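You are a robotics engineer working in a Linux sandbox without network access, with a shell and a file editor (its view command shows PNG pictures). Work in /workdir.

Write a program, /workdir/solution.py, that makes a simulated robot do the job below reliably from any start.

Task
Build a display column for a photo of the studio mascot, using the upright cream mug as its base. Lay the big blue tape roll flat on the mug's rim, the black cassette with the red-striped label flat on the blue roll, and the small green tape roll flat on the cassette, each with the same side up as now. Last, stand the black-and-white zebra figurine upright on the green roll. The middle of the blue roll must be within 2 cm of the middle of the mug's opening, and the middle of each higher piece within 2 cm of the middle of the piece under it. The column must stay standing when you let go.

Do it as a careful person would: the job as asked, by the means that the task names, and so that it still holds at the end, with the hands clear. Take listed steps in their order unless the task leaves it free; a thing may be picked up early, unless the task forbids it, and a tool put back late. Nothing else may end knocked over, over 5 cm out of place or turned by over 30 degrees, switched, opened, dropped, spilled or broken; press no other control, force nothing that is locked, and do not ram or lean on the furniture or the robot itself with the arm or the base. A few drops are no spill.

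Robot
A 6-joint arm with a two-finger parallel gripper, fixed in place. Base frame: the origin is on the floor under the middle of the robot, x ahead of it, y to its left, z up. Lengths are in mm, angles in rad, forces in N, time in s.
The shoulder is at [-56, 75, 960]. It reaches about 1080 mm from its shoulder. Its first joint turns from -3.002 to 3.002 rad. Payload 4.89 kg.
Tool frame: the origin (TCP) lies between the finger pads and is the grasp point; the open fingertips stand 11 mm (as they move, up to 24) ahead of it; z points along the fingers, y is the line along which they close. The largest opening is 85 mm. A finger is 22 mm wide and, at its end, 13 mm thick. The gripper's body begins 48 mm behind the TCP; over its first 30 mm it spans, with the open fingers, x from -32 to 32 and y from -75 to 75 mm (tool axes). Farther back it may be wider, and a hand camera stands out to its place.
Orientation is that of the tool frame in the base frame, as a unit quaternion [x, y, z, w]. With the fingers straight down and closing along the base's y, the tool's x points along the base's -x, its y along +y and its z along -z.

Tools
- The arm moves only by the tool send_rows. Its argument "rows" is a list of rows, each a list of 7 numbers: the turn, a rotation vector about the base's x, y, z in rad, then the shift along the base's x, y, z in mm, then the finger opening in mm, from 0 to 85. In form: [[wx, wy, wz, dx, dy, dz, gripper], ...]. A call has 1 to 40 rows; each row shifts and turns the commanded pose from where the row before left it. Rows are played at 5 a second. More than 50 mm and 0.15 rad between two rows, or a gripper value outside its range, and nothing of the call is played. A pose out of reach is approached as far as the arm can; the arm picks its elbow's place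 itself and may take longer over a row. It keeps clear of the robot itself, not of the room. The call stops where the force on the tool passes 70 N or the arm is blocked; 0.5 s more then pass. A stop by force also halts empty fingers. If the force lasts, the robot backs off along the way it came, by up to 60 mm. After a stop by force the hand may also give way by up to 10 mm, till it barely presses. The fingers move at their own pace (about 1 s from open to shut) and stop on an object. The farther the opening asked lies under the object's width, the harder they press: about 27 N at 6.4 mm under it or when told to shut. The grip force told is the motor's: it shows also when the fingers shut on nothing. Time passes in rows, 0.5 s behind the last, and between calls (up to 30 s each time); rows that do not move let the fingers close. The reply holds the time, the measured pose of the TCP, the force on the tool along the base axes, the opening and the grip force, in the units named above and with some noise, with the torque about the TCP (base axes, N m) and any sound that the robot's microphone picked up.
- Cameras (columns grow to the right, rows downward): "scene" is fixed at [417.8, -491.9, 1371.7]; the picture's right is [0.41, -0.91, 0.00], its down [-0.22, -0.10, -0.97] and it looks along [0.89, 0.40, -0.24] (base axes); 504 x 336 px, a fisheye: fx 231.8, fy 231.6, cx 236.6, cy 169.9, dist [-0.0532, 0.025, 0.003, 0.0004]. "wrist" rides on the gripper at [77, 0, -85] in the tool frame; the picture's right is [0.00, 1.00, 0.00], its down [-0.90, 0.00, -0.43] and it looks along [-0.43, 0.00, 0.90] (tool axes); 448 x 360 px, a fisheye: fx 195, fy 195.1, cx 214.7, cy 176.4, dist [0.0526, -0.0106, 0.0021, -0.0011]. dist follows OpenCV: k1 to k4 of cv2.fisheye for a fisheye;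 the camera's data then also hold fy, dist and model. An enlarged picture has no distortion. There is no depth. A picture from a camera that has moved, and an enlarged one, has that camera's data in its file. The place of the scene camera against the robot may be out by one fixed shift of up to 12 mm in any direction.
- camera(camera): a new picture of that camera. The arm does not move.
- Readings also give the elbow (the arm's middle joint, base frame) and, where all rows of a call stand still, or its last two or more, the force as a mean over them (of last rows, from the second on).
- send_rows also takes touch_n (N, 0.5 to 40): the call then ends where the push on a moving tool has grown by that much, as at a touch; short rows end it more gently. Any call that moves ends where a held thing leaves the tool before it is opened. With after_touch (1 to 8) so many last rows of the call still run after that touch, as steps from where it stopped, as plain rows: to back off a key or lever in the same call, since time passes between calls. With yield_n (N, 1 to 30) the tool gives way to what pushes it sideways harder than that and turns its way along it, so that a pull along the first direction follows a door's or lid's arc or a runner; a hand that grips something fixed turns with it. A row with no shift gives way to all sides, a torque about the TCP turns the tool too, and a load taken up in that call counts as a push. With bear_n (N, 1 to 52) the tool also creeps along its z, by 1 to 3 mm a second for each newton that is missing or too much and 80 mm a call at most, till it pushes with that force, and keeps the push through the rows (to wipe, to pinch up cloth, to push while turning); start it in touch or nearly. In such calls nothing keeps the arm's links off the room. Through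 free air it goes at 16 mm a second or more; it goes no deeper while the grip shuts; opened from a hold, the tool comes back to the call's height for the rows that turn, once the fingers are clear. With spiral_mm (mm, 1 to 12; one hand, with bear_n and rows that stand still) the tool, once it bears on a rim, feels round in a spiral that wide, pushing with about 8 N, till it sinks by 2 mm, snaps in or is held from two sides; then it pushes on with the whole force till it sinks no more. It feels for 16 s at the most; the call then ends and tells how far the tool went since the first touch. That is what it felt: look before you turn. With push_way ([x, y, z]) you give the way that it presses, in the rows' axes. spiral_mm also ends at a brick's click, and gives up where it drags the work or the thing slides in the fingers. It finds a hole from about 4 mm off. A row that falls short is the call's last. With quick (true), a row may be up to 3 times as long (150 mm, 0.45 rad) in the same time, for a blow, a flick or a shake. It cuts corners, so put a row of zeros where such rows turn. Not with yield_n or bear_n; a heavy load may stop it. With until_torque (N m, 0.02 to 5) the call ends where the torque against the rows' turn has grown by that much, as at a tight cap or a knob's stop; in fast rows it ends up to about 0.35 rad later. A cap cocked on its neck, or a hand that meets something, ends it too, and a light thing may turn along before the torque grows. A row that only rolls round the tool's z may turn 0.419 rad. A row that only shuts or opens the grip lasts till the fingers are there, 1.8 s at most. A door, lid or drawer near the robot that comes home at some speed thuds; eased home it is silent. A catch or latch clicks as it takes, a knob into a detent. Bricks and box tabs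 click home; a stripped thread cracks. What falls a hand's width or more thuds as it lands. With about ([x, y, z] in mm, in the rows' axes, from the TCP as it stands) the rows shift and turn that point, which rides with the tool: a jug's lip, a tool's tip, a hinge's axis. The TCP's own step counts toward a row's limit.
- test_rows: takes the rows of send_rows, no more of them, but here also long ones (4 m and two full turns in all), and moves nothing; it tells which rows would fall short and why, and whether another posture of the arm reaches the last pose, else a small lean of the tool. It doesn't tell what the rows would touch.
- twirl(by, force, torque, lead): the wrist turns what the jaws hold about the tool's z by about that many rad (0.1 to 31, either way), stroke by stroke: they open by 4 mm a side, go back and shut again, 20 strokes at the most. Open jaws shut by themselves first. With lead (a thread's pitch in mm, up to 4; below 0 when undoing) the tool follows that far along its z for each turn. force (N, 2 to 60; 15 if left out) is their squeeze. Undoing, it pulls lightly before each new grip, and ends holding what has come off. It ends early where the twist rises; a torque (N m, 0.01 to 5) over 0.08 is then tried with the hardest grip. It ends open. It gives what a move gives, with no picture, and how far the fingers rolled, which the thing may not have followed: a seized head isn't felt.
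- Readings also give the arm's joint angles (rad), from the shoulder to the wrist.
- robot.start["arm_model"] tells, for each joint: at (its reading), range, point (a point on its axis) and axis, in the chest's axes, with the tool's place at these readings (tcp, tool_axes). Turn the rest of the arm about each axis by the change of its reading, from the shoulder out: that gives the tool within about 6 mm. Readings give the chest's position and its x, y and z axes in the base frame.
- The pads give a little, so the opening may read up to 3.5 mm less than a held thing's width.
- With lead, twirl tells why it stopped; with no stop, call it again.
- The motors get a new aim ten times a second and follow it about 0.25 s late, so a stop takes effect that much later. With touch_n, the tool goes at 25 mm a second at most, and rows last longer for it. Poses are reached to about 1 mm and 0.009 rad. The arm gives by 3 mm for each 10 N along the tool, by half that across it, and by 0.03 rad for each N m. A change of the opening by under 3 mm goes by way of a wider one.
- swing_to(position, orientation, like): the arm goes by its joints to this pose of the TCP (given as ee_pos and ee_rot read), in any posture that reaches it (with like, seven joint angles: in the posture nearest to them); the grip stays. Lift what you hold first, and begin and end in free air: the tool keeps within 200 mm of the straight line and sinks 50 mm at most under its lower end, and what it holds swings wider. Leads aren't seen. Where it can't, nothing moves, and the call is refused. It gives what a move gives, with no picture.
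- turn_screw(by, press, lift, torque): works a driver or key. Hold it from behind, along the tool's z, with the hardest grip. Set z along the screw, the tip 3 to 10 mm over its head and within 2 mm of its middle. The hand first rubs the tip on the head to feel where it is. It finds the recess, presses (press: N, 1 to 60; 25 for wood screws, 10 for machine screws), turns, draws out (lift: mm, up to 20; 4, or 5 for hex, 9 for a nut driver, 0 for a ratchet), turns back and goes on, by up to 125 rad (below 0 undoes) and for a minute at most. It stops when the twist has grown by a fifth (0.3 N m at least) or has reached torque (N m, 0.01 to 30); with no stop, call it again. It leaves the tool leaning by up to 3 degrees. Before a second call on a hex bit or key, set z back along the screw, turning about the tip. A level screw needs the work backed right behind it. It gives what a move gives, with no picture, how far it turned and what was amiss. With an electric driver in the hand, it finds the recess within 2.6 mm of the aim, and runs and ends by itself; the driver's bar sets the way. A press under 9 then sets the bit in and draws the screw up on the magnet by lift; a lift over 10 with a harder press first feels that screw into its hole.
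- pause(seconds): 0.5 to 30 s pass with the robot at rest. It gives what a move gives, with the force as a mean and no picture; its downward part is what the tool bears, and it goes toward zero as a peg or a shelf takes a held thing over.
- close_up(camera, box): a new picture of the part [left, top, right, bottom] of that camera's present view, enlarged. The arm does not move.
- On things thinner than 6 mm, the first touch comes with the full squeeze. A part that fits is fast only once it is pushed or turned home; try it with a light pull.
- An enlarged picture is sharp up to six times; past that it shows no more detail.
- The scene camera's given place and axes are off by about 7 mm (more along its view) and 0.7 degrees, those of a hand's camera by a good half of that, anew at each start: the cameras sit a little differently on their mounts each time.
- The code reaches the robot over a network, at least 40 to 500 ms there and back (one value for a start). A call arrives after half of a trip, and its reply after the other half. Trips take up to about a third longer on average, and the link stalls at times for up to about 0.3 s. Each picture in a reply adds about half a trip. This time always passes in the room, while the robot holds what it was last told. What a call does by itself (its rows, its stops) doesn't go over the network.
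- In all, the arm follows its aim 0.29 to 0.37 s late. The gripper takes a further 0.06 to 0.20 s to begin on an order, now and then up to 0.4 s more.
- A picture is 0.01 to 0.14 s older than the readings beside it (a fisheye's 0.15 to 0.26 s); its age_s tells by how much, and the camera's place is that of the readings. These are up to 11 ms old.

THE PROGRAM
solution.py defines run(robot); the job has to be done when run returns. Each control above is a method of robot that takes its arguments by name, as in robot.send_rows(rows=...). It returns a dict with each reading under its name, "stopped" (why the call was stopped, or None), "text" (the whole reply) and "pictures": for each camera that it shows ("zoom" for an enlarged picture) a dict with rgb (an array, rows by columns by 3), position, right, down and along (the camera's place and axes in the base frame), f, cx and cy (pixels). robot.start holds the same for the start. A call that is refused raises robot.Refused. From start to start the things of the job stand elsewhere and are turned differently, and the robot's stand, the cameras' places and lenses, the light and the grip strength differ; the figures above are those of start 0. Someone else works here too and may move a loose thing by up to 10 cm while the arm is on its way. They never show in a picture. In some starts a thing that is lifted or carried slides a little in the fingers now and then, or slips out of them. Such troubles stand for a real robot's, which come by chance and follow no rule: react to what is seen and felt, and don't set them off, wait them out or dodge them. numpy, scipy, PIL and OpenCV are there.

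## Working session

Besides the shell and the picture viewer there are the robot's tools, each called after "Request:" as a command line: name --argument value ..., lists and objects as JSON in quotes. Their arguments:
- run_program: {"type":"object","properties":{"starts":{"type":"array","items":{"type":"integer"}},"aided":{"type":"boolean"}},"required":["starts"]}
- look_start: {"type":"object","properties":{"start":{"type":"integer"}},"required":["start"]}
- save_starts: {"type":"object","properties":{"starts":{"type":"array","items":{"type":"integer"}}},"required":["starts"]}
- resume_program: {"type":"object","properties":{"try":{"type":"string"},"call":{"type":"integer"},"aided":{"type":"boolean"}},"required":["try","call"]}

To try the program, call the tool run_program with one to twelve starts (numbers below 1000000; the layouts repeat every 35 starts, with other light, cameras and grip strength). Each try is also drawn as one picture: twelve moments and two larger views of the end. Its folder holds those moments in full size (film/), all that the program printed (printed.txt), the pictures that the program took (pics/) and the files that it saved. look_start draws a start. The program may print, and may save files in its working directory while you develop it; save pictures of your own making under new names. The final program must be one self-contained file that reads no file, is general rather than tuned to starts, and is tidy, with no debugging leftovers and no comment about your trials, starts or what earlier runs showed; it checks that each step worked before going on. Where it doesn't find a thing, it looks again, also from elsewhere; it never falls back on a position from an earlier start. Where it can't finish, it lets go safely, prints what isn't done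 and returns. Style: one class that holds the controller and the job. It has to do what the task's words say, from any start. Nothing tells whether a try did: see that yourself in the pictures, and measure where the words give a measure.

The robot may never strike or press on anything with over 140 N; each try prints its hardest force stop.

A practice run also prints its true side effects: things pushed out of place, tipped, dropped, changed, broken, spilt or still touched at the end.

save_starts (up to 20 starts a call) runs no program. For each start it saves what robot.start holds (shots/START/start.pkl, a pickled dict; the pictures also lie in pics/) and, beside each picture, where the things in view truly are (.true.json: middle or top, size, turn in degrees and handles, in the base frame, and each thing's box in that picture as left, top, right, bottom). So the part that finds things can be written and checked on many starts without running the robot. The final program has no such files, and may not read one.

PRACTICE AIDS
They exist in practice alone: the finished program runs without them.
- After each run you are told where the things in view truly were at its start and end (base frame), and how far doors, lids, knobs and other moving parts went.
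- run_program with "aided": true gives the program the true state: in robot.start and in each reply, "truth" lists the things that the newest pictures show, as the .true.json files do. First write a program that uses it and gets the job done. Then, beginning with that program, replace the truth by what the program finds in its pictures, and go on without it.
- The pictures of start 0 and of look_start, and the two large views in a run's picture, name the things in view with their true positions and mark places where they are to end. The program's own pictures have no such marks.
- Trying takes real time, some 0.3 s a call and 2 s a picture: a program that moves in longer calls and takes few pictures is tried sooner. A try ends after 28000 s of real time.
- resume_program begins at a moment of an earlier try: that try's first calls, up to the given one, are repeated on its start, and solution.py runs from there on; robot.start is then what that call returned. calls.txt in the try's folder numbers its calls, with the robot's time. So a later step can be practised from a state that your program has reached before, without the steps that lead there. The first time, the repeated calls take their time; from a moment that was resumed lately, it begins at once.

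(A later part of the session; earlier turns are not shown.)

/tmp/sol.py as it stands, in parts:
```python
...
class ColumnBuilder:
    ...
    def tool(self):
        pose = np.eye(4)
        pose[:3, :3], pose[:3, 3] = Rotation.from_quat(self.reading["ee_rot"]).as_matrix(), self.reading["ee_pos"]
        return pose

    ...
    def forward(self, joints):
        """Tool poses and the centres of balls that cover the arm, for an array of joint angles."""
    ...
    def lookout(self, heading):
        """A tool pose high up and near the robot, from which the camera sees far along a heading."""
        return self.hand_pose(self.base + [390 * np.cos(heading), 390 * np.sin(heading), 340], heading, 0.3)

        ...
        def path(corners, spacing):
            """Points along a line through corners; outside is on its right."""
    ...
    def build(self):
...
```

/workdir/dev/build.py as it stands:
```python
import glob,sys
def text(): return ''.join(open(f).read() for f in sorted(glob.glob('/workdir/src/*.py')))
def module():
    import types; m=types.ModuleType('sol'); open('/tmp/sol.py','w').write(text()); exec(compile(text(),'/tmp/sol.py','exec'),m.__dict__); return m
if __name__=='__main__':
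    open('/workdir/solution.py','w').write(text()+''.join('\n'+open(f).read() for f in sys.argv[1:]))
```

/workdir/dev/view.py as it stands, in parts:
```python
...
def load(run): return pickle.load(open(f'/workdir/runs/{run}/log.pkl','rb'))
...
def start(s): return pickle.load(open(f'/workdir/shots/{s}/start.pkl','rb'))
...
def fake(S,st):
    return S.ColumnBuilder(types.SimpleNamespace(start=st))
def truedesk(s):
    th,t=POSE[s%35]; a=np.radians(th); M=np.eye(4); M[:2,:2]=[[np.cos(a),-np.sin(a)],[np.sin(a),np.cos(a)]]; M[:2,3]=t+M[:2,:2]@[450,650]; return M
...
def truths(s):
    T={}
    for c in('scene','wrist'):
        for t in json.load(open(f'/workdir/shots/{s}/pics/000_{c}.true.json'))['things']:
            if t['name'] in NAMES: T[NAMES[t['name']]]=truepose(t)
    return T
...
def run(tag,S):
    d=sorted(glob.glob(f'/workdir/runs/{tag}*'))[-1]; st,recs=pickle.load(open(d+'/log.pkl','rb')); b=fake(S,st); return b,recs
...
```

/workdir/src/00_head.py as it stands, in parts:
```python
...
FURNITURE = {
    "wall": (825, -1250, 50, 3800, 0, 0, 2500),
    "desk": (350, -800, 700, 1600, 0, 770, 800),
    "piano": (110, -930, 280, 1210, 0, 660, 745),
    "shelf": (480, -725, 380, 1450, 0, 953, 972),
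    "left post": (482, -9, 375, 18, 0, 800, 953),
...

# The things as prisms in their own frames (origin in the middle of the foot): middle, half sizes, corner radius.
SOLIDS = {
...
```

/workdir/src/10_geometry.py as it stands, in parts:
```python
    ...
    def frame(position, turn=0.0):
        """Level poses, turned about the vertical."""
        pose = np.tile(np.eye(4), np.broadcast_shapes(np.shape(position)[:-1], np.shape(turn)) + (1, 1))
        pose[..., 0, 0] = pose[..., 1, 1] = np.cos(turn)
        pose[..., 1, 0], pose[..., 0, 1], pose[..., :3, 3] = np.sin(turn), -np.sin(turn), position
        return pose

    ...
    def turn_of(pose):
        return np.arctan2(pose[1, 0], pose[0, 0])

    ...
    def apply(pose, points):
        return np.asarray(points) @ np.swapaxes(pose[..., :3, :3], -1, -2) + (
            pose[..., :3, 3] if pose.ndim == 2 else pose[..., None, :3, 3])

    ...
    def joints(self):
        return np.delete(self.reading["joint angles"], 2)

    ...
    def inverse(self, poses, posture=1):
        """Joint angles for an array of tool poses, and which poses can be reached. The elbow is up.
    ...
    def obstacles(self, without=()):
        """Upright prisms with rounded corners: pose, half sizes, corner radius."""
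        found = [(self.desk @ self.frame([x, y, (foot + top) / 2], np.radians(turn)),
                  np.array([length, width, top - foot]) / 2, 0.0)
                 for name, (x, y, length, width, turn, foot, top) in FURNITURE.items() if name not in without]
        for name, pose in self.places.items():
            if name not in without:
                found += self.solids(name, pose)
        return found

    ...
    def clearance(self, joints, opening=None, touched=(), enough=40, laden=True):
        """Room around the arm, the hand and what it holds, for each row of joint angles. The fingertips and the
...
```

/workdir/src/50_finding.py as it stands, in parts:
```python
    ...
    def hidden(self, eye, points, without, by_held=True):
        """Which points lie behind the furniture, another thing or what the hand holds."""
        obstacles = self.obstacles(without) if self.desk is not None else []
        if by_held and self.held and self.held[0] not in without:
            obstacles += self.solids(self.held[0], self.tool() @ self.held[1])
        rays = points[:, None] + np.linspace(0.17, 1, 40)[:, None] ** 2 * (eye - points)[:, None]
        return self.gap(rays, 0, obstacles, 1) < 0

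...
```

View /tmp/o.png

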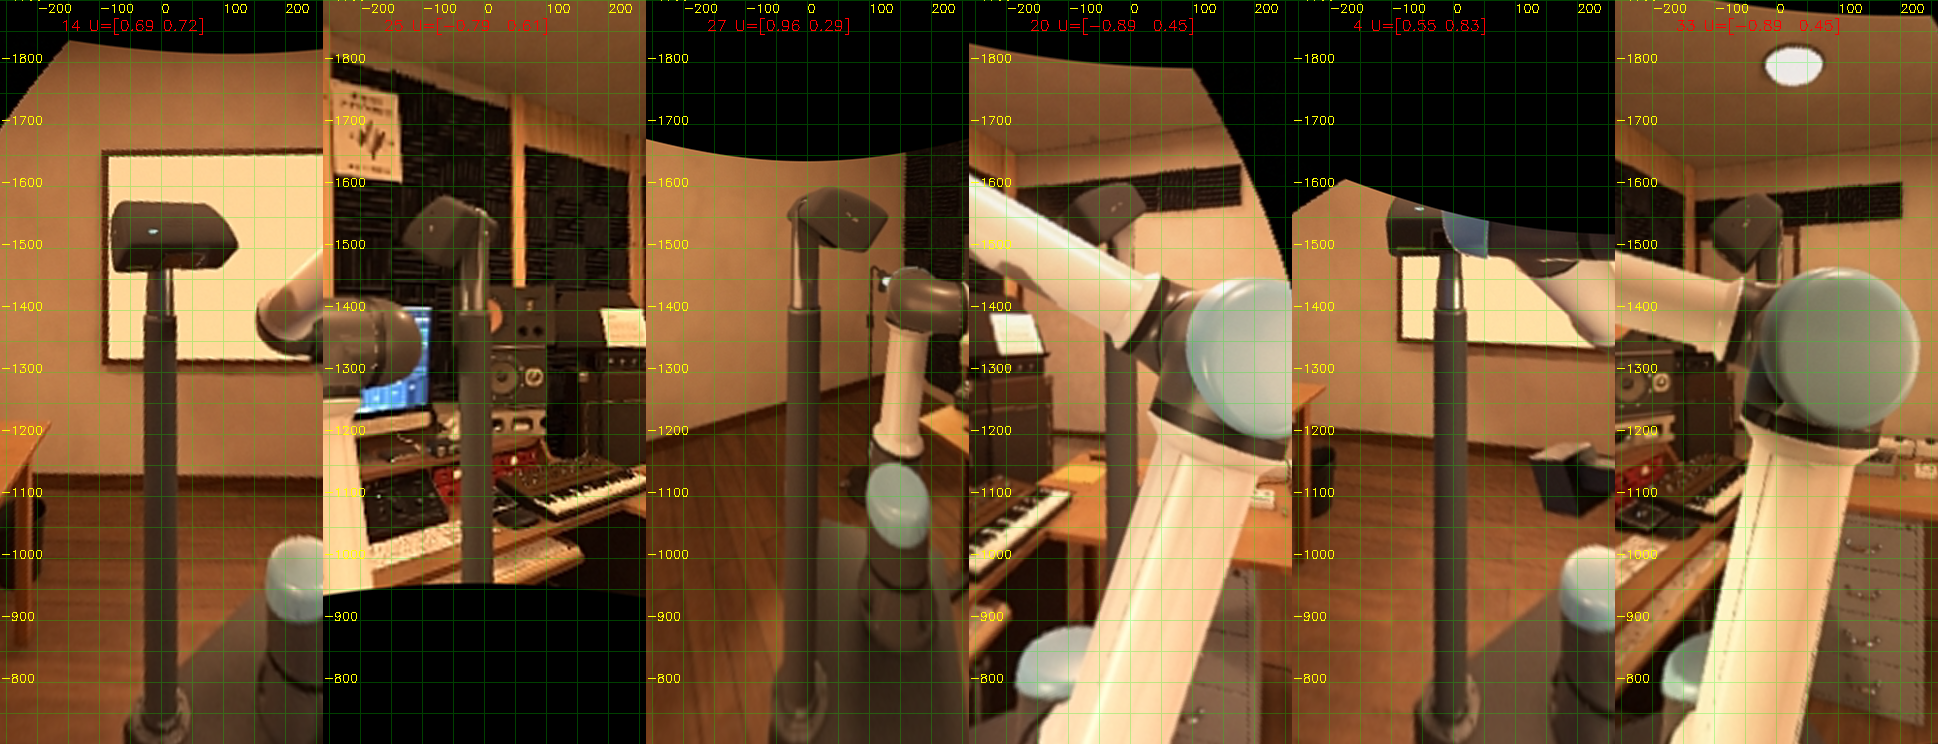

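```bash
cd /workdir/dev && cat > /tmp/m3.py <<'E'
import pickle,glob
for t in('021_start12','021_start17'):
    N=pickle.load(open(glob.glob(f'/workdir/runs/{t}*')[0]+'/notes.pkl','rb'))
    k=0
    for n,kw,x in N:
        if 'meet' in x['text']:
            k+=1
            if k<2: print(n,len(kw['rows']),x['text'][:700]); print(x.keys())
E
python3 /tmp/m3.py; grep -n "stack zebra" /workdir/runs/021_start30/trace.txt | head -3; sed -n '/stack zebra/,$p' /workdir/runs/021_start30/trace.txt | cut -c1-150 | head -130
```

```text
92 27 clock: 192.0
ee_pos: [102.7, -533.5, 1294.0]
ee_rot: [0.643, 0.742, -0.129, 0.139]
wrist_force: [0.1, 0.2, 0.6]
ft_torque: [-0.01, 0.02, 0.02]
opening: 0.0
gripper_force: 32.3
joint angles: [-1.803, -0.112, 0.0, 1.422, 1.67, 1.447, -0.353]
elbow: [77.8, 44.0, 1382.0]
out of reach, approached as far as the arm can: row 18 (row 18: the arm would meet the robot's body; short by 9.0 mm and 0.0 rad)
joints allow a turn about the tool's z of: [3.316, -2.618]
chest position: [-0.1, 0.1, 960.1]
chest axes: [[1.0, 0.0, 0.0], [0.0, 1.0, 0.0], [0.0, 0.0, 1.0]]
dict_keys(['stopped', 'text', 'clock', 'ee_pos', 'ee_rot', 'wrist_force', 'ft_torque', 'opening', 'gripper_force', 'joint angles', 'elbow', 'out of reach, approached as far as the arm can', "joints allow a turn about the tool's z of", 'chest position', 'chest axes'])
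1 13 clock: 3.4
ee_pos: [158.1, -428.0, 1256.2]
ee_rot: [0.451, 0.886, -0.081, 0.077]
wrist_force: [-0.5, 0.8, -0.6]
ft_torque: [0.04, 0.01, -0.02]
opening: 85.3
gripper_force: 0.1
joint angles: [-1.71, -0.272, 0.0, 1.578, 1.508, 1.478, -0.759]
elbow: [84.3, 115.7, 1369.6]
out of reach, approached as far as the arm can: row 8 (row 8: the arm would meet the robot's body; short by 16.0 mm and 0.07 rad)
joints allow a turn about the tool's z of: [3.665, -2.269]
chest position: [-0.1, -0.1, 959.8]
chest axes: [[1.0, 0.0001, 0.0], [-0.0001, 1.0, 0.0], [0.0, 0.0, 1.0]]
dict_keys(['stopped', 'text', 'clock', 'ee_pos', 'ee_rot', 'wrist_force', 'ft_torque', 'opening', 'gripper_force', 'joint angles', 'elbow', 'out of reach, approached as far as the arm can', "joints allow a turn about the tool's z of", 'chest position', 'chest axes'])
106:129 265 stack zebra
129 265 stack zebra
129 265 survey
131 269   #46 zebra 0.89 119 err [-0.8, 1.2, -0.0] tilt 0.0/0
131 269 pick zebra
134 285   #47 zebra 0.94 112 err [2.0, 0.2, -0.0] tilt 0.0/0
137 290   #48 zebra 0.94 85 err [2.6, 0.4, -0.0] tilt 0.0/0
145 302   #49 zebra 0.41 24 err [-10.6, 4.2, 28.0] tilt 3.6/30
145 302   #49 zebra 0.58 25 err [-26.1, 3.3, 27.4] tilt 9.0/30
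145 302  held 42.7 tilt 64.9 [-0.9, 0.8, 1.3, 3.0, 0.8, -0.5]
145 302 put
145 302 check_column
145 302 locate green roll
147 308   #50 green roll 0.95 61 err [1.3, 1.4, 0.0] tilt 0.0/0
148 308   #51 zebra 0.43 25 err [-11.7, -4.4, 28.9] tilt 3.5/30
148 308   #51 zebra 0.46 37 err [-11.1, -2.9, 19.6] tilt 9.9/30
148 308 hover
149 311 column_stayed
150 311   #52 green roll 0.52 21 err [5.4, 5.1, 0.0] tilt 0.0/1
151 311   #53 cassette 0.57 13 err [2.3, 5.0, 0.0] tilt 0.0/1
152 311   #54 blue roll 0.83 24 err [2.7, 3.0, 1.0] tilt 0.0/1
152 311 lower
153 311   #55 zebra 0.47 24 err [-8.6, -9.0, 27.9] tilt 1.1/27
153 311   #55 zebra 0.43 28 err [-11.6, -12.7, 19.2] tilt 2.0/27
155 315   touch [659.0, 113.5, 987.3] [0.0, -1.6, 3.5] [0.02, 0.02, 0.05]
156 315   #56 zebra 0.51 31 err [-12.9, -10.9, 20.5] tilt 7.5/27
156 315   #56 zebra 0.56 33 err [-15.3, -14.1, 18.8] tilt 11.1/27
157 318  NOT OK [2.7, -1.6, 11.8] 39.7
157 318 check_column
157 318 locate green roll
159 320   #57 green roll 0.94 60 err [1.3, 2.2, 0.0] tilt 0.0/0
160 320   #58 zebra 0.46 26 err [-12.5, -6.4, 22.9] tilt 4.0/28
160 320   #58 zebra 0.42 24 err [-19.5, -11.3, 18.5] tilt 12.5/28
160 320 hover
161 323 column_stayed
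162 323   #59 green roll 0.57 23 err [2.5, 2.8, 0.0] tilt 0.0/0
163 323   #60 cassette 0.57 13 err [2.2, 2.9, 0.0] tilt 0.0/0
164 323   #61 blue roll 0.8 24 err [2.0, 2.9, 0.0] tilt 0.0/0
164 323 lower
165 323   #62 zebra 0.46 27 err [-11.4, -10.2, 21.2] tilt 4.5/27
165 323   #62 zebra 0.56 30 err [-16.2, -16.6, 16.6] tilt 11.8/27
167 327   touch [656.0, 117.1, 986.9] [0.2, -1.3, 2.2] [0.0, 0.01, 0.0]
168 327   #63 zebra 0.44 26 err [-11.2, -9.9, 21.3] tilt 5.3/27
168 327   #63 zebra 0.55 30 err [-17.3, -18.7, 16.7] tilt 13.2/27
169 330  NOT OK [3.9, 0.5, 15.5] 39.7
169 330 check_column
169 330 locate green roll
171 333   #64 green roll 0.95 61 err [1.2, 1.9, 0.0] tilt 0.0/0
172 333   #65 zebra 0.4 23 err [-12.9, -6.2, 22.4] tilt 2.6/29
172 333   #65 zebra 0.49 28 err [-14.9, -6.1, 21.3] tilt 9.2/29
172 333 hover
173 336 column_stayed
174 336   #66 green roll 0.55 22 err [3.2, 4.7, 0.0] tilt 0.0/0
175 336   #67 cassette 0.52 12 err [0.9, 3.8, 0.0] tilt 0.0/0
176 336   #68 blue roll 0.76 22 err [3.8, 4.0, 0.0] tilt 0.0/0
176 336 lower
177 336   #69 zebra 0.42 25 err [-10.5, -10.3, 22.9] tilt 3.6/27
177 336   #69 zebra 0.48 25 err [-13.3, -15.0, 20.3] tilt 9.0/27
179 340   touch [659.2, 121.6, 987.3] [-0.3, -0.7, 2.9] [-0.04, -0.02, -0.02]
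180 340   #70 zebra 0.5 30 err [-11.1, -9.5, 21.3] tilt 4.9/27
180 340   #70 zebra 0.55 31 err [-15.1, -15.1, 17.4] tilt 11.2/27
181 342  NOT OK [3.5, -0.1, 14.8] 39.7
181 342 check_column
181 342 locate green roll
183 345   #71 green roll 0.95 61 err [0.8, 1.4, 0.0] tilt 0.0/0
184 345   #72 zebra 0.53 29 err [-13.8, -6.6, 21.2] tilt 3.0/25
184 345   #72 zebra 0.6 30 err [-16.8, -9.2, 19.9] tilt 3.8/25
184 345 hover
185 348 column_stayed
186 348   #73 green roll 0.52 21 err [3.8, 6.2, 1.0] tilt 0.0/1
187 348   #74 cassette 0.61 14 err [3.2, 5.2, 1.0] tilt 0.0/1
187 348 lower
188 348   #75 zebra 0.47 25 err [-11.4, -9.7, 21.5] tilt 0.2/23
188 348   #75 zebra 0.59 26 err [-18.4, -22.4, 16.5] tilt 9.2/23
190 352   touch [657.0, 123.6, 987.7] [-0.8, -1.8, 2.6] [0.02, -0.03, 0.01]
191 352   #76 zebra 0.45 24 err [-10.8, -9.5, 21.3] tilt 0.4/23
191 352   #76 zebra 0.52 25 err [-16.6, -20.7, 17.8] tilt 6.9/23
192 354  NOT OK [2.5, 0.1, 11.8] 39.7
192 354 check_column
192 354 locate green roll
194 357   #77 green roll 0.95 61 err [1.2, 2.1, 0.0] tilt 0.0/0
195 357   #78 zebra 0.53 28 err [-14.9, -6.1, 20.7] tilt 2.4/25
195 357   #78 zebra 0.57 28 err [-20.6, -11.3, 17.4] tilt 6.5/25
195 357 hover
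196 360 column_stayed
197 360   #79 green roll 0.4 16 err [5.3, 7.1, 1.0] tilt 0.0/1
198 360   #80 cassette 0.39 9 err [0.9, 6.4, 1.0] tilt 0.0/1
199 360   #81 blue roll 0.72 28 err [2.9, 3.6, 1.0] tilt 0.0/1
199 360  NOT stayed
199 360 set_aside
199 360 hover
200 366 lower
201 366   #82 zebra 0.52 32 err [-1.0, -3.9, 10.5] tilt 5.3/3
201 366   #82 zebra 0.96 72 err [3.5, 1.5, 2.0] tilt 2.4/3
203 369   touch [610.9, 403.5, 838.5] [0.5, -1.0, 1.8] [-0.02, -0.05, -0.01]
204 369   #83 zebra 0.97 71 err [0.8, -0.5, 2.7] tilt 1.5/4
205 372  NOT OK [0.6, -1.2, 1.1] 42.5
205 372 hover
206 373 lower
207 373   #84 zebra 0.99 72 err [1.5, 1.0, 1.9] tilt 0.4/3
209 376   touch [612.9, 402.7, 842.2] [1.1, 0.0, 0.8] [-0.09, 0.02, 0.06]
210 376   #85 zebra 0.97 72 err [2.2, 0.9, 1.7] tilt 0.7/3
211 378  NOT OK [-0.2, -1.1, 1.5] 42.5
211 378 hover
212 380 lower
213 380   #86 zebra 0.99 72 err [2.6, 1.1, 1.6] tilt 0.1/2
215 382   touch [611.8, 403.0, 842.6] [0.3, -0.4, 2.1] [-0.18, 0.02, 0.09]
216 382   #87 zebra 0.99 72 err [2.5, 1.0, 1.5] tilt 0.1/2
217 385  NOT OK [0.8, 0.8, 2.6] 42.1
217 385 stand_clear
217 385 set_aside
217 385 hover
218 386 lower
219 386   #88 zebra 0.99 71 err [2.3, 1.1, 1.7] tilt 0.3/2
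221 389   touch [611.8, 402.7, 842.3] [1.3, -0.7, 2.3] [-0.17, 0.02, 0.09]
222 389   #89 zebra 0.99 72 err [2.0, 0.7, 1.9] tilt 0.5/2
223 391  NOT OK [1.7, 1.0, 2.7] 42.1
223 391 hover
224 393 lower
225 393   #90 zebra 0.99 72 err [2.5, 0.9, 1.0] tilt 0.4/2
227 396   touch [610.6, 402.7, 842.5] [0.3, 0.2, 1.6] [-0.11, -0.02, 0.0]
228 396   #91 zebra 0.97 71 err [1.5, 0.9, 1.4] tilt 0.3/2
229 398  NOT OK [0.7, -0.4, 3.1] 42.1
229 398 hover
230 400 lower
231 400   #92 zebra 0.99 72 err [2.3, 1.2, 1.6] tilt 0.0/2
233 402   touch [611.2, 402.9, 843.1] [1.2, 0.4, 1.8] [-0.12, 0.04, 0.0]
234 402   #93 zebra 0.99 72 err [2.5, 1.2, 2.0] tilt 0.4/2
235 404  NOT OK [0.6, -0.9, 2.7] 42.1
235 404 end cpu 73
```

```bash
cd /workdir/dev && cat show.py slides.py; python3 show.py 021_start30:48,49,51,55,56,82,83,85; python3 slides.py 021_start30 | tail -12; ls /workdir/runs/021_start30 /workdir/runs/021_start30/film
```

```text
import sys; sys.path.insert(0,'/workdir/dev')
from view import *; import build
S=build.module(); np.set_printoptions(suppress=True,precision=1)
ims=[]
for a in sys.argv[1:]:
    tag,ks=a.split(':'); b,recs=run(tag,S)
    for k in map(int,ks.split(',')):
        r=recs[k]; p=restore(b,r); im=gam(p['rgb'][...,::-1].copy(),0.8)
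        for n,f in r['fits'][-4:]:
            if f[0] is not None: im=draw(b,n,p,f[0],0,im)
        cv2.putText(im,f'{tag} #{k}',(2,12),0,0.45,(0,255,255),1); ims.append(im)
sheet(ims,3,'/tmp/o.png')
import sys; sys.path.insert(0,'/workdir/dev')
from view import *; import build
S=build.module(); np.set_printoptions(suppress=True,precision=1)
for tag in sys.argv[1:]:
  for d in sorted(glob.glob(f'/workdir/runs/{tag}*')):
    b,recs=run(d.split('/')[-1],S); last=None
    for k,r in enumerate(recs):
        if not r['held']: last=None; continue
        n=r['held'][0]
        if not any(f[0]==n for f in r['fits']) or n not in r['truth']: continue
        b.reading=r['reading']; T=b.tool(); t=r['truth'][n]; p=np.linalg.solve(T,[*t['centre'],1])[:3]
        if last is not None and np.linalg.norm(p-last[0])>2.5: print(d.split('/')[-1],k,n,'tool',p-last[0],'world',T[:3,:3]@(p-last[0]),'tilt',t['tilt'],'open',last[1],r['reading']['opening'])
        last=p,r['reading']['opening']
021_start30 16 blue roll tool [-0.6  0.6  3.9] world [-0.6  0.5 -3.9] tilt 0 open 17.6 16.3
021_start30 19 blue roll tool [ 0.5 -0.2  4.7] world [ 0.3 -0.5 -4.7] tilt 0 open 16.3 16.3
021_start30 82 zebra tool [ -3.8   4.5 -14. ] world [-12.   -0.8   9.3] tilt 3 open 39.7 42.5
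/workdir/runs/021_start30:
calls.txt
film
film.png
log.pkl
notes.pkl
pics
printed.txt
solution.py
trace.txt

/workdir/runs/021_start30/film:
00_0s.png
01_24s.png
02_52s.png
03_69s.png
04_88s.png
05_116s.png
06_138s.png
07_191s.png
08_231s.png
09_283s.png
10_351s.png
11_404s.png
```

View /tmp/o.png

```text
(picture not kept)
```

```bash
cd /workdir/dev && cat > /tmp/n1.py <<'E'
import pickle,glob,sys,numpy as np
t,a,b=sys.argv[1],int(sys.argv[2]),int(sys.argv[3])
N=pickle.load(open(glob.glob(f'/workdir/runs/{t}*')[0]+'/notes.pkl','rb'))
for n,kw,x in N:
    if a<=n<=b: print(n,len(kw['rows']),kw['rows'][-1][-1],{k:v for k,v in kw.items() if k!='rows'},x['ee_pos'],x['opening'],x['gripper_force'],x['wrist_force'],x['ft_torque'],(x['stopped'] or '')[:30])
E
python3 /tmp/n1.py 021_start30 135 158; python3 /tmp/n1.py 021_start30 196 206; cat > /tmp/n2.py <<'E'
import sys; sys.path.insert(0,'/workdir/dev')
from view import *; import build
S=build.module()
b,recs=run('021_start30',S)
for k in (48,49,51,55,56,79,81,82): print(k,{a:recs[k]['truth']['zebra'][a] for a in recs[k]['truth']['zebra'] if a in('centre','yaw','tilt','foot_top_z')},[(n,recs[k]['truth'][n]['tilt']) for n in('blue roll','green roll')])
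print(recs[49]['truth']['zebra'])
E
python3 /tmp/n2.py
```

```text
135 6 68.0 {} [836.5, -429.7, 1050.3] 67.7 0.1 [0.3, -0.7, 0.2] [0.03, 0.01, 0.0] 
136 11 68.0 {'touch_n': 5} [868.7, -427.4, 1035.7] 67.7 0.0 [-1.2, -0.2, 0.3] [-0.01, 0.0, 0.03] 
138 4 68.0 {} [873.6, -426.3, 1034.2] 67.7 0.0 [-0.4, 0.7, -0.7] [0.04, -0.01, -0.02] 
139 3 68.0 {} [872.8, -427.1, 1033.1] 67.7 0.1 [0.1, 0.2, 0.1] [0.0, 0.0, 0.03] 
140 3 68.0 {} [872.4, -426.3, 1034.1] 67.7 0.0 [0.2, -1.0, 0.1] [0.0, 0.02, 0.02] 
141 3 68.0 {} [873.0, -427.2, 1034.2] 67.7 0.0 [-0.1, 0.1, 0.8] [0.02, 0.01, 0.01] 
142 3 51.0 {} [873.0, -427.2, 1034.1] 51.1 0.1 [0.9, 0.4, 0.7] [0.0, 0.01, 0.03] 
143 3 0.0 {} [872.9, -427.2, 1034.2] 44.0 33.8 [-0.4, -0.1, -0.2] [-0.04, -0.03, -0.05] 
144 10 0.0 {} [845.9, -429.2, 1059.1] 42.7 32.3 [-0.4, -0.4, 0.0] [-0.03, 0.02, -0.01] 
146 20 0.0 {} [618.7, 77.3, 1088.8] 42.3 31.2 [-0.1, -0.5, -1.1] [0.0, 0.0, 0.0] 
149 7 0.0 {} [657.1, 112.9, 989.2] 41.3 27.4 [-0.5, -2.9, 17.6] [0.3, -0.07, -0.02] 
154 3 0.0 {} [658.0, 113.3, 987.3] 39.7 30.1 [0.7, -4.7, 30.2] [0.38, -0.14, -0.11] 
155 9 0.0 {'touch_n': 3} [659.0, 113.5, 987.3] 39.7 30.4 [0.0, -1.6, 3.5] [0.02, 0.02, 0.05] stopped in row 3: the force on
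157 7 0.0 {} [658.3, 113.9, 987.0] 39.7 30.3 [2.7, -1.6, 11.8] [0.16, -0.18, -0.01] 
158 7 0.0 {} [619.8, 80.2, 1085.6] 39.7 29.4 [0.1, 0.3, -0.8] [-0.02, 0.02, -0.01] 
196 7 0.0 {} [653.4, 125.9, 987.6] 39.7 29.7 [0.3, -1.7, 9.2] [0.09, -0.08, 0.0] 
200 16 0.0 {} [613.5, 403.3, 836.6] 42.5 33.8 [0.3, -1.8, 11.1] [0.02, -0.33, -0.1] 
202 4 0.0 {} [611.3, 403.6, 838.4] 42.5 34.1 [1.2, -0.6, 3.1] [0.02, -0.09, -0.03] 
203 7 0.0 {'touch_n': 3} [610.9, 403.5, 838.5] 42.5 33.4 [0.5, -1.0, 1.8] [-0.02, -0.05, -0.01] stopped in row 2: the force on
205 7 0.0 {} [610.9, 401.7, 840.9] 42.5 34.2 [0.6, -1.2, 1.1] [-0.11, 0.04, 0.02] 
206 4 0.0 {} [612.0, 402.8, 842.4] 42.5 33.8 [0.3, 0.2, 0.7] [-0.01, 0.0, -0.01] 
48 {'centre': [884.0, -415.0, 1056.0], 'yaw': -112.0, 'tilt': 0, 'foot_top_z': [1013.0, 1100.0]} [('blue roll', 0), ('green roll', 0)]
49 {'centre': [869.0, -421.0, 1063.0], 'yaw': -106.0, 'tilt': 30, 'foot_top_z': [1011.0, 1116.0]} [('blue roll', 0), ('green roll', 0)]
51 {'centre': [633.0, 99.0, 1093.0], 'yaw': -67.0, 'tilt': 30, 'foot_top_z': [1040.0, 1145.0]} [('blue roll', 0), ('green roll', 0)]
55 {'centre': [665.0, 138.0, 994.0], 'yaw': -51.0, 'tilt': 27, 'foot_top_z': [943.0, 1045.0]} [('blue roll', 1), ('green roll', 1)]
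56 {'centre': [667.0, 139.0, 993.0], 'yaw': -51.0, 'tilt': 27, 'foot_top_z': [944.0, 1043.0]} [('blue roll', 0), ('green roll', 0)]
79 {'centre': [660.0, 151.0, 994.0], 'yaw': -51.0, 'tilt': 23, 'foot_top_z': [945.0, 1043.0]} [('blue roll', 1), ('green roll', 1)]
81 {'centre': [660.0, 151.0, 994.0], 'yaw': -51.0, 'tilt': 23, 'foot_top_z': [945.0, 1043.0]} [('blue roll', 1), ('green roll', 1)]
82 {'centre': [621.0, 421.0, 852.0], 'yaw': -86.0, 'tilt': 3, 'foot_top_z': [807.0, 897.0]} [('blue roll', 110), ('green roll', 180)]
{'name': 'zebra figurine', 'centre': [869.0, -421.0, 1063.0], 'size': [71.0, 46.0, 87.0], 'yaw': -106.0, 'tilt': 30, 'foot_top_z': [1011.0, 1116.0]}
```

View /workdir/runs/021_start30/film.png

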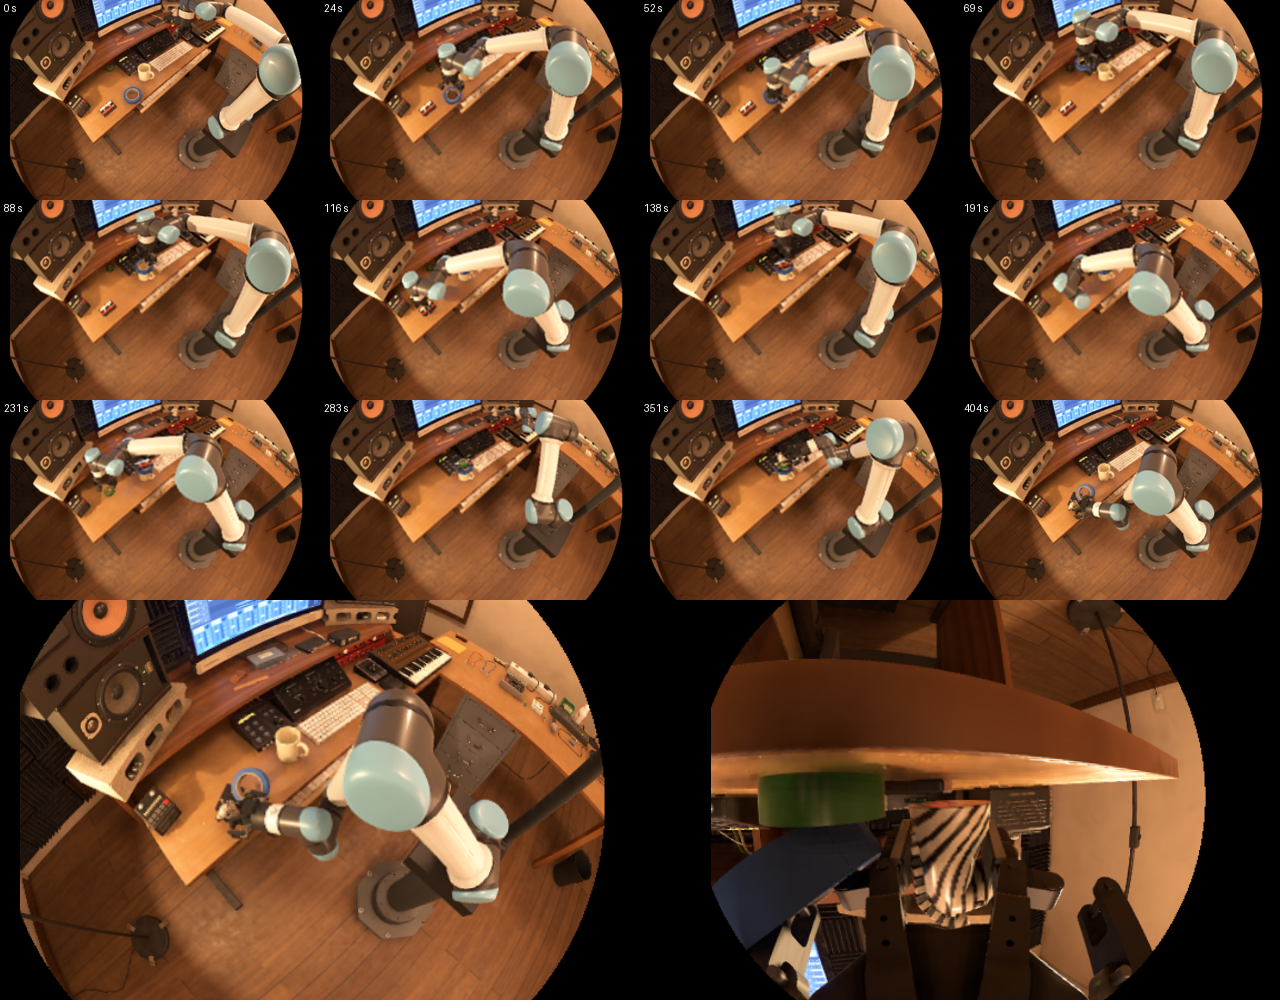

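```bash
cd /workdir && python3 - <<'E'
import re
def sub(f,a,b,n=1):
    s=open(f).read(); assert s.count(a)>=1,(f,a); open(f,'w').write(s.replace(a,b) if n==0 else s.replace(a,b,n))
sub('src/00_head.py','''# The things as prisms''','''# The robot's own mast and its head as prisms in the base frame: middle, half sizes, corner radius.
MAST = [((-98, -170, 1100), (0, 0, 400), 36.0), ((-45, -170, 1530), (30, 55, 75), 50.0)]

# The things as prisms''')
sub('src/10_geometry.py','''        found = [(self.desk @ self.frame([x, y, (foot + top) / 2], np.radians(turn)),
                  np.array([length, width, top - foot]) / 2, 0.0)
                 for name, (x, y, length, width, turn, foot, top) in FURNITURE.items() if name not in without]
''','''        found = [(self.frame(middle), np.array(half, float), radius) for middle, half, radius in MAST]
        for name, (x, y, length, width, turn, foot, top) in FURNITURE.items():
            if name not in without and self.desk is not None:
                found.append((self.desk @ self.frame([x, y, (foot + top) / 2], np.radians(turn)),
                              np.array([length, width, top - foot]) / 2, 0.0))
''')
sub('src/50_finding.py','self.obstacles(without) if self.desk is not None else []','self.obstacles(without)')
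E
cd dev; cat /tmp/feas.py; cat > /tmp/m4.py <<'E'
import sys; sys.path.insert(0,'/workdir/dev')
from view import *; import build
S=build.module(); np.set_printoptions(suppress=True,precision=2)
b=fake(S,start(12))
J=np.array([(-1.803,-0.112,1.422,1.67,1.447,-0.353),(-1.71,-0.272,1.578,1.508,1.478,-0.759),(-1.95,0.51,1.14,1.85,1.52,-0.53),(-2.4,0.88,0.95,2.66,0.72,-0.61),(0.71,-0.32,1.54,1.43,1.48,-0.2)])
print(b.clearance(J))
for h in np.arange(-1.8,1.81,0.2):
    j,ok=b.inverse(b.lookout(h)); print(round(h,1),j,ok,b.clearance(j[None],enough=200))
for s in range(35):
    st=start(s); b=fake(S,st); T=truths(s); D=truedesk(s)
    a=lambda p:round(float(np.arctan2(p[1]-b.base[1],p[0]-b.base[0])),2)
    print(s,'desk',round(b.turn_of(D),2),'left',a(b.apply(D,[100,-100,0])),'mug',a(b.apply(D,[180,-500,0])),'zebra',a(b.apply(D,[328,-1077,0])),'swing0',b.joints()[0],b.clearance(b.joints()[None],enough=99)[0].round())
E
python3 /tmp/m4.py
```

```text
import sys,time; sys.path.insert(0,'/workdir/dev')
from view import *; import build
S=build.module(); np.set_printoptions(suppress=True,precision=2)
def scene(s):
    b=fake(S,start(s)); b.desk=truedesk(s); T=truths(s); T['zebra']=b.desk@b.frame([328,-1077,1013],np.radians(68))
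    T.setdefault('green roll',b.desk@b.frame([350,-250,800])); b.places=T; return b
def dry(b):
    out=[]
    for n in S.ORDER[1:]:
        b.held=None; P=b.plan_grasp(n)
        if n.endswith('roll') and (not P or P[0][0]>4):
            W,po=b.plan_pull(n)
            if len(W):
                w=W[0]; J=b.inverse(w,po)[0]; r=b.clearance(J,0,(n,'desk')).min(); b.grip=0; out.append('t%.0f xz%.1f'%(np.degrees(np.arccos(-w[0][2,2])),w[0][2,0]))
                rt=b.route(b.inverse(b.lookout(b.turn_of(b.desk)))[0]*([1]*6 if po>0 else [1,1,1,0,-1,0])+[0,0,0,-.6*(po<0),0,0],J[0],28); b.grip=85
                b.places[n]=b.shifted(b.places[n],(w[-2]-w[3])[:3,3]*.95); P=b.plan_grasp(n)
                out.append(f'PULL p{po} room{r:.0f} to {(np.linalg.inv(b.desk)@b.places[n])[:2,3].round()} route {rt and len(rt)}')
            else: out.append('NOPULL')
        if not P: out.append(f'{n[:4]} NOGRASP'); 
        else:
            c,g,w,o=P[0]; b.held=(n,np.linalg.inv(g)); b.width=w; pl=b.places.pop(n)
            k=b.plan_put(b.seat(n,np.arange(36)*np.pi/18))
            out.append(f'{n[:4]} c{c:.1f} t{np.degrees(np.arccos(-g[2,2])):.0f} put{len(k)}'+(f' d{b.tip_length(44)+(g[:3,3]-[0,0,16])@g[:3,2]:.0f}' if w==44 else ''))
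        b.places[n]=b.seat(n,0.); b.column.append(n)
    return out
if __name__=='__main__':
    for s in map(int,sys.argv[1:]): t=time.time(); print(s,*dry(scene(s)),round(time.time()-t,1),sep=' | ')
[-55.42 -60.23 -19.78  -5.9   -3.71]
-1.8 [-2.23 -0.41  1.57  1.44  1.45 -0.42] True [-95.37]
-1.6 [-2.03 -0.41  1.57  1.44  1.45 -0.42] True [-95.37]
-1.4 [-1.83 -0.41  1.57  1.44  1.45 -0.42] True [-95.37]
-1.2 [-1.63 -0.41  1.57  1.44  1.45 -0.42] True [-58.27]
-1.0 [-1.43 -0.41  1.57  1.44  1.45 -0.42] True [-19.66]
-0.8 [-1.23 -0.41  1.57  1.44  1.45 -0.42] True [18.9]
-0.6 [-1.03 -0.41  1.57  1.44  1.45 -0.42] True [34.7]
-0.4 [-0.83 -0.41  1.57  1.44  1.45 -0.42] True [45.8]
-0.2 [-0.63 -0.41  1.57  1.44  1.45 -0.42] True [51.57]
-0.0 [-0.43 -0.41  1.57  1.44  1.45 -0.42] True [54.45]
0.2 [-0.23 -0.41  1.57  1.44  1.45 -0.42] True [52.12]
0.4 [-0.03 -0.41  1.57  1.44  1.45 -0.42] True [47.12]
0.6 [ 0.17 -0.41  1.57  1.44  1.45 -0.42] True [38.51]
0.8 [ 0.37 -0.41  1.57  1.44  1.45 -0.42] True [5.95]
1.0 [ 0.57 -0.41  1.57  1.44  1.45 -0.42] True [-22.4]
1.2 [ 0.77 -0.41  1.57  1.44  1.45 -0.42] True [-38.95]
1.4 [ 0.97 -0.41  1.57  1.44  1.45 -0.42] True [-33.95]
1.6 [ 1.17 -0.41  1.57  1.44  1.45 -0.42] True [-52.82]
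1.8 [ 1.37 -0.41  1.57  1.44  1.45 -0.42] True [-68.43]
0 desk 0.0 left 0.84 mug 0.26 zebra -0.54 swing0 0.997 47.0
1 desk 0.0 left -0.22 mug -0.77 zebra -1.02 swing0 -1.642 57.0
2 desk 0.0 left 0.1 mug -0.55 zebra -0.91 swing0 -0.682 50.0
3 desk -0.79 left 0.16 mug -0.3 zebra -1.14 swing0 0.065 29.0
4 desk -0.79 left -0.12 mug -0.86 zebra -1.52 swing0 -1.18 27.0
5 desk -0.79 left 0.16 mug -0.3 zebra -1.14 swing0 -1.138 40.0
6 desk -0.79 left -0.86 mug -1.39 zebra -1.7 swing0 -1.649 14.0
7 desk -0.79 left 0.12 mug -0.34 zebra -1.12 swing0 -0.892 42.0
8 desk -0.79 left -0.41 mug -0.98 zebra -1.47 swing0 -1.897 21.0
9 desk 0.0 left 0.83 mug 0.36 zebra -0.38 swing0 0.96 25.0
10 desk -0.79 left 0.16 mug -0.3 zebra -1.14 swing0 -1.496 -28.0
11 desk -0.79 left 0.21 mug -0.27 zebra -1.16 swing0 -0.154 37.0
12 desk -1.57 left -0.72 mug -1.17 zebra -1.91 swing0 -0.784 87.0
13 desk 0.0 left -0.22 mug -0.77 zebra -1.02 swing0 -1.051 36.0
14 desk -0.79 left 0.16 mug -0.3 zebra -1.14 swing0 -0.618 50.0
15 desk 0.0 left 0.74 mug 0.0 zebra -0.71 swing0 -0.871 53.0
16 desk -0.79 left 0.13 mug -0.37 zebra -1.19 swing0 -1.1 31.0
17 desk -1.57 left -1.03 mug -1.59 zebra -2.16 swing0 -1.765 17.0
18 desk -0.79 left 0.12 mug -0.34 zebra -1.12 swing0 -1.274 24.0
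19 desk 0.0 left 0.4 mug -0.22 zebra -0.73 swing0 -0.841 41.0
20 desk -0.79 left 0.16 mug -0.3 zebra -1.14 swing0 -0.33 49.0
21 desk 0.0 left 0.22 mug -0.52 zebra -0.92 swing0 -0.288 56.0
22 desk -0.79 left -1.04 mug -1.49 zebra -1.74 swing0 -1.758 25.0
23 desk 0.0 left 0.84 mug 0.26 zebra -0.54 swing0 0.096 79.0
24 desk -0.79 left 0.15 mug -0.27 zebra -1.06 swing0 -0.148 38.0
25 desk -1.57 left -1.03 mug -1.58 zebra -2.16 swing0 -1.548 24.0
26 desk -0.79 left 0.18 mug -0.34 zebra -1.22 swing0 -1.178 27.0
27 desk 0.79 left 1.23 mug 0.63 zebra 0.1 swing0 0.042 64.0
28 desk -0.79 left 0.21 mug -0.27 zebra -1.16 swing0 -0.051 35.0
29 desk 0.0 left -0.53 mug -0.96 zebra -1.12 swing0 -0.38 47.0
30 desk 0.0 left 0.75 mug 0.22 zebra -0.48 swing0 -0.408 44.0
31 desk -0.79 left 0.13 mug -0.37 zebra -1.19 swing0 -0.667 50.0
32 desk 0.0 left 0.96 mug 0.48 zebra -0.37 swing0 0.895 12.0
33 desk -0.79 left -0.12 mug -0.86 zebra -1.52 swing0 -0.328 55.0
34 desk 0.79 left 1.56 mug 0.94 zebra 0.2 swing0 0.461 26.0
```

```bash
cd /workdir/dev && cat > x_mast.py <<'E'
import pickle
def run(robot):
    b=ColumnBuilder(robot); rng=np.random.default_rng(1); out=[]
    here=b.joints(); home=np.array([-0.3,0.1,1.5,1.6,1.57,0.])
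    lo=[-2.7,-0.7,0.5,1.2,1.3,-.3]; hi=[1.7,1.1,2.0,2.0,1.8,.3]
    while len(out)<150:
        J=rng.uniform(lo,hi,(400,6)); J[:,3]=J[:,1]+J[:,2]+rng.uniform(-.1,.8,400); c=b.clearance(J,enough=100)
        P=b.forward(J)[0][:,:3,3]; ok=(np.hypot(*(P-b.base)[:,:2].T)>330)&(P[:,2]>750)&(J[:,3]<3)
        bad=J[(c<-40)&ok]; good=J[(c>25)&ok]
        for g in bad[:12]:
            f=good[np.linalg.norm((good-g)[:,:3],axis=1).argmin()]
            way=np.concatenate([np.linspace(here,home,5)[1:],np.linspace(home,f,9)[1:]])
            if b.clearance(np.concatenate([np.linspace(home,f,30)])).min()<12: continue
            fine=np.linspace(f,g,29)[1:]; way=np.concatenate([way,fine])
            poses=[b.tool(),*b.forward(way)[0]]
            rows=[[*Rotation.from_matrix(y[:3,:3]@x[:3,:3].T).as_rotvec().tolist(),*(y-x)[:3,3].tolist(),85] for x,y in zip(poses,poses[1:])]
            try: r=robot.test_rows(rows=rows); out.append((way,r['text']))
            except robot.Refused as e: out.append((way,'REF '+str(e)))
            if len(out)<3: print(out[-1][1][:400])
    pickle.dump(out,open('mast.pkl','wb'))
E
python3 build.py x_mast.py
```

```text
(no output)
```

Request:
run_program --starts '[23,12]' --aided true

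```text
start 23: the program ran to its end; ended at 22 s after 156 calls; force stops 0; side effects: none; picture: runs/022_start23/film.png
truly, at the start (base frame, mm): masking tape middle [544.0, 201.0, 812.0], turned 111.0 degrees; mug middle [689.0, 277.0, 847.0], turned 97.0 degrees; cassette middle [520.0, 458.0, 804.0], turned -90.0 degrees; insulating tape middle [811.0, 435.0, 809.0], turned 22.0 degrees; zebra figurine middle [783.0, -415.0, 1056.0], turned -112.0 degrees; interface link button middle [675.0, 171.0, 836.0], slid to -0.0 (shut 0.0, open 2.0); interface mute button middle [675.0, 135.0, 836.0], slid to -0.0 (shut 0.0, open 2.0); interface cut button middle [706.0, 171.0, 842.0], slid to -0.0 (shut 0.0, open 2.0); interface phase button middle [705.0, 135.0, 842.0], slid to -0.0 (shut 0.0, open 2.0); wooden shim middle [795.0, 85.0, 973.0], turned -104.0 degrees; interface 48v button middle [736.0, 170.0, 848.0], slid to -0.0 (shut 0.0, open 2.0); interface level dial middle [688.0, 69.0, 846.0], turned to 130.0 degrees (shut 0.0, open 270.0); interface pad button middle [735.0, 134.0, 848.0], slid to -0.0 (shut 0.0, open 2.0); interface input button middle [741.0, 81.0, 850.0], slid to -0.0 (shut 0.0, open 2.0); audio interface middle [731.0, 112.0, 830.0], turned -91.0 degrees; tick key middle [612.0, 11.0, 814.0], slid to -0.0 (shut 0.0, open 2.0)
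truly, at the end (base frame, mm): masking tape middle [544.0, 201.0, 812.0], turned 111.0 degrees; mug middle [689.0, 277.0, 847.0], turned 97.0 degrees; cassette middle [520.0, 458.0, 804.0], turned -90.0 degrees; insulating tape middle [811.0, 435.0, 809.0], turned 22.0 degrees; zebra figurine middle [783.0, -415.0, 1056.0], turned -112.0 degrees; interface link button middle [675.0, 171.0, 836.0], slid to -0.0 (shut 0.0, open 2.0); interface mute button middle [675.0, 135.0, 836.0], slid to -0.0 (shut 0.0, open 2.0); interface cut button middle [706.0, 171.0, 842.0], slid to -0.0 (shut 0.0, open 2.0); interface phase button middle [705.0, 135.0, 842.0], slid to -0.0 (shut 0.0, open 2.0); wooden shim middle [795.0, 85.0, 973.0], turned -104.0 degrees; interface 48v button middle [736.0, 170.0, 848.0], slid to -0.0 (shut 0.0, open 2.0); interface level dial middle [688.0, 69.0, 846.0], turned to 130.0 degrees (shut 0.0, open 270.0); interface pad button middle [735.0, 134.0, 848.0], slid to -0.0 (shut 0.0, open 2.0); audio interface middle [731.0, 112.0, 830.0], turned -91.0 degrees; tick key middle [612.0, 11.0, 814.0], slid to -0.0 (shut 0.0, open 2.0); tab key middle [594.0, 7.0, 812.0], slid to -0.0 (shut 0.0, open 2.0)
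truly, parts that move: interface link button slides from 0 (shut) to 2 (open) mm: -0 at the start, -0 to -0 on the way, -0 at the end; interface mute button slides from 0 (shut) to 2 (open) mm: -0 at the start, -0 to -0 on the way, -0 at the end; interface cut button slides from 0 (shut) to 2 (open) mm: -0 at the start, -0 to -0 on the way, -0 at the end; interface phase button slides from 0 (shut) to 2 (open) mm: -0 at the start, -0 to -0 on the way, -0 at the end; interface 48v button slides from 0 (shut) to 2 (open) mm: -0 at the start, -0 to -0 on the way, -0 at the end; interface level dial turns from 0 (shut) to 270 (open) degrees: 130 at the start, 130 to 130 on the way, 130 at the end; interface pad button slides from 0 (shut) to 2 (open) mm: -0 at the start, -0 to -0 on the way, -0 at the end; interface input button slides from 0 (shut) to 2 (open) mm: -0 at the start, -0 to -0 on the way, -0 at the end
would fall short: row 18, 19, 20, 21, 22, 23, 24, 25, 26, 27, 28, 29, 30, 31, 32, 33, 34, 35, 36, 37, 38, 39, 40 (row 18: the arm would meet the robot's body; short by 10.0 mm and 0.017 rad; no clear posture reaches the last pose from here; it does with the tool turned by [-0.349, -0.122, 0.367] rad about the base axes)
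would fall short: row 21, 22, 23, 24, 25, 26, 27, 28, 29, 30, 31, 32, 33, 34, 35, 36, 37, 38, 39, 40 (row 21: the arm would meet the robot's body; short by 12.0 mm and 0.017 rad; no clear posture reaches the last pose from here)

start 12: the program ran to its end; ended at 45 s after 156 calls; force stops 0; side effects: none; picture: runs/022_start12/film.png
truly, at the start (base frame, mm): masking tape middle [553.0, -699.0, 812.0], turned 125.0 degrees; mug middle [361.0, -597.0, 847.0], turned 124.0 degrees; cassette middle [665.0, -563.0, 804.0], turned 180.0 degrees; insulating tape middle [557.0, -851.0, 809.0], turned -21.0 degrees
truly, at the end (base frame, mm): masking tape middle [553.0, -699.0, 812.0], turned 125.0 degrees; mug middle [361.0, -597.0, 847.0], turned 124.0 degrees; cassette middle [665.0, -563.0, 804.0], turned 180.0 degrees; insulating tape middle [557.0, -851.0, 809.0], turned -21.0 degrees
would fall short: row 18, 19, 20, 21, 22, 23, 24, 25, 26, 27, 28, 29, 30, 31, 32, 33, 34, 35, 36, 37, 38, 39, 40 (row 18: the arm would meet the robot's body; short by 7.0 mm and 0.017 rad; no clear posture reaches the last pose from here; it does with the tool turned by [-0.349, -0.122, 0.367] rad about the base axes)
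would fall short: row 21, 22, 23, 24, 25, 26, 27, 28, 29, 30, 31, 32, 33, 34, 35, 36, 37, 38, 39, 40 (row 21: the arm would meet the robot's body; short by 10.0 mm and 0.017 rad; no clear posture reaches the last pose from here)
```

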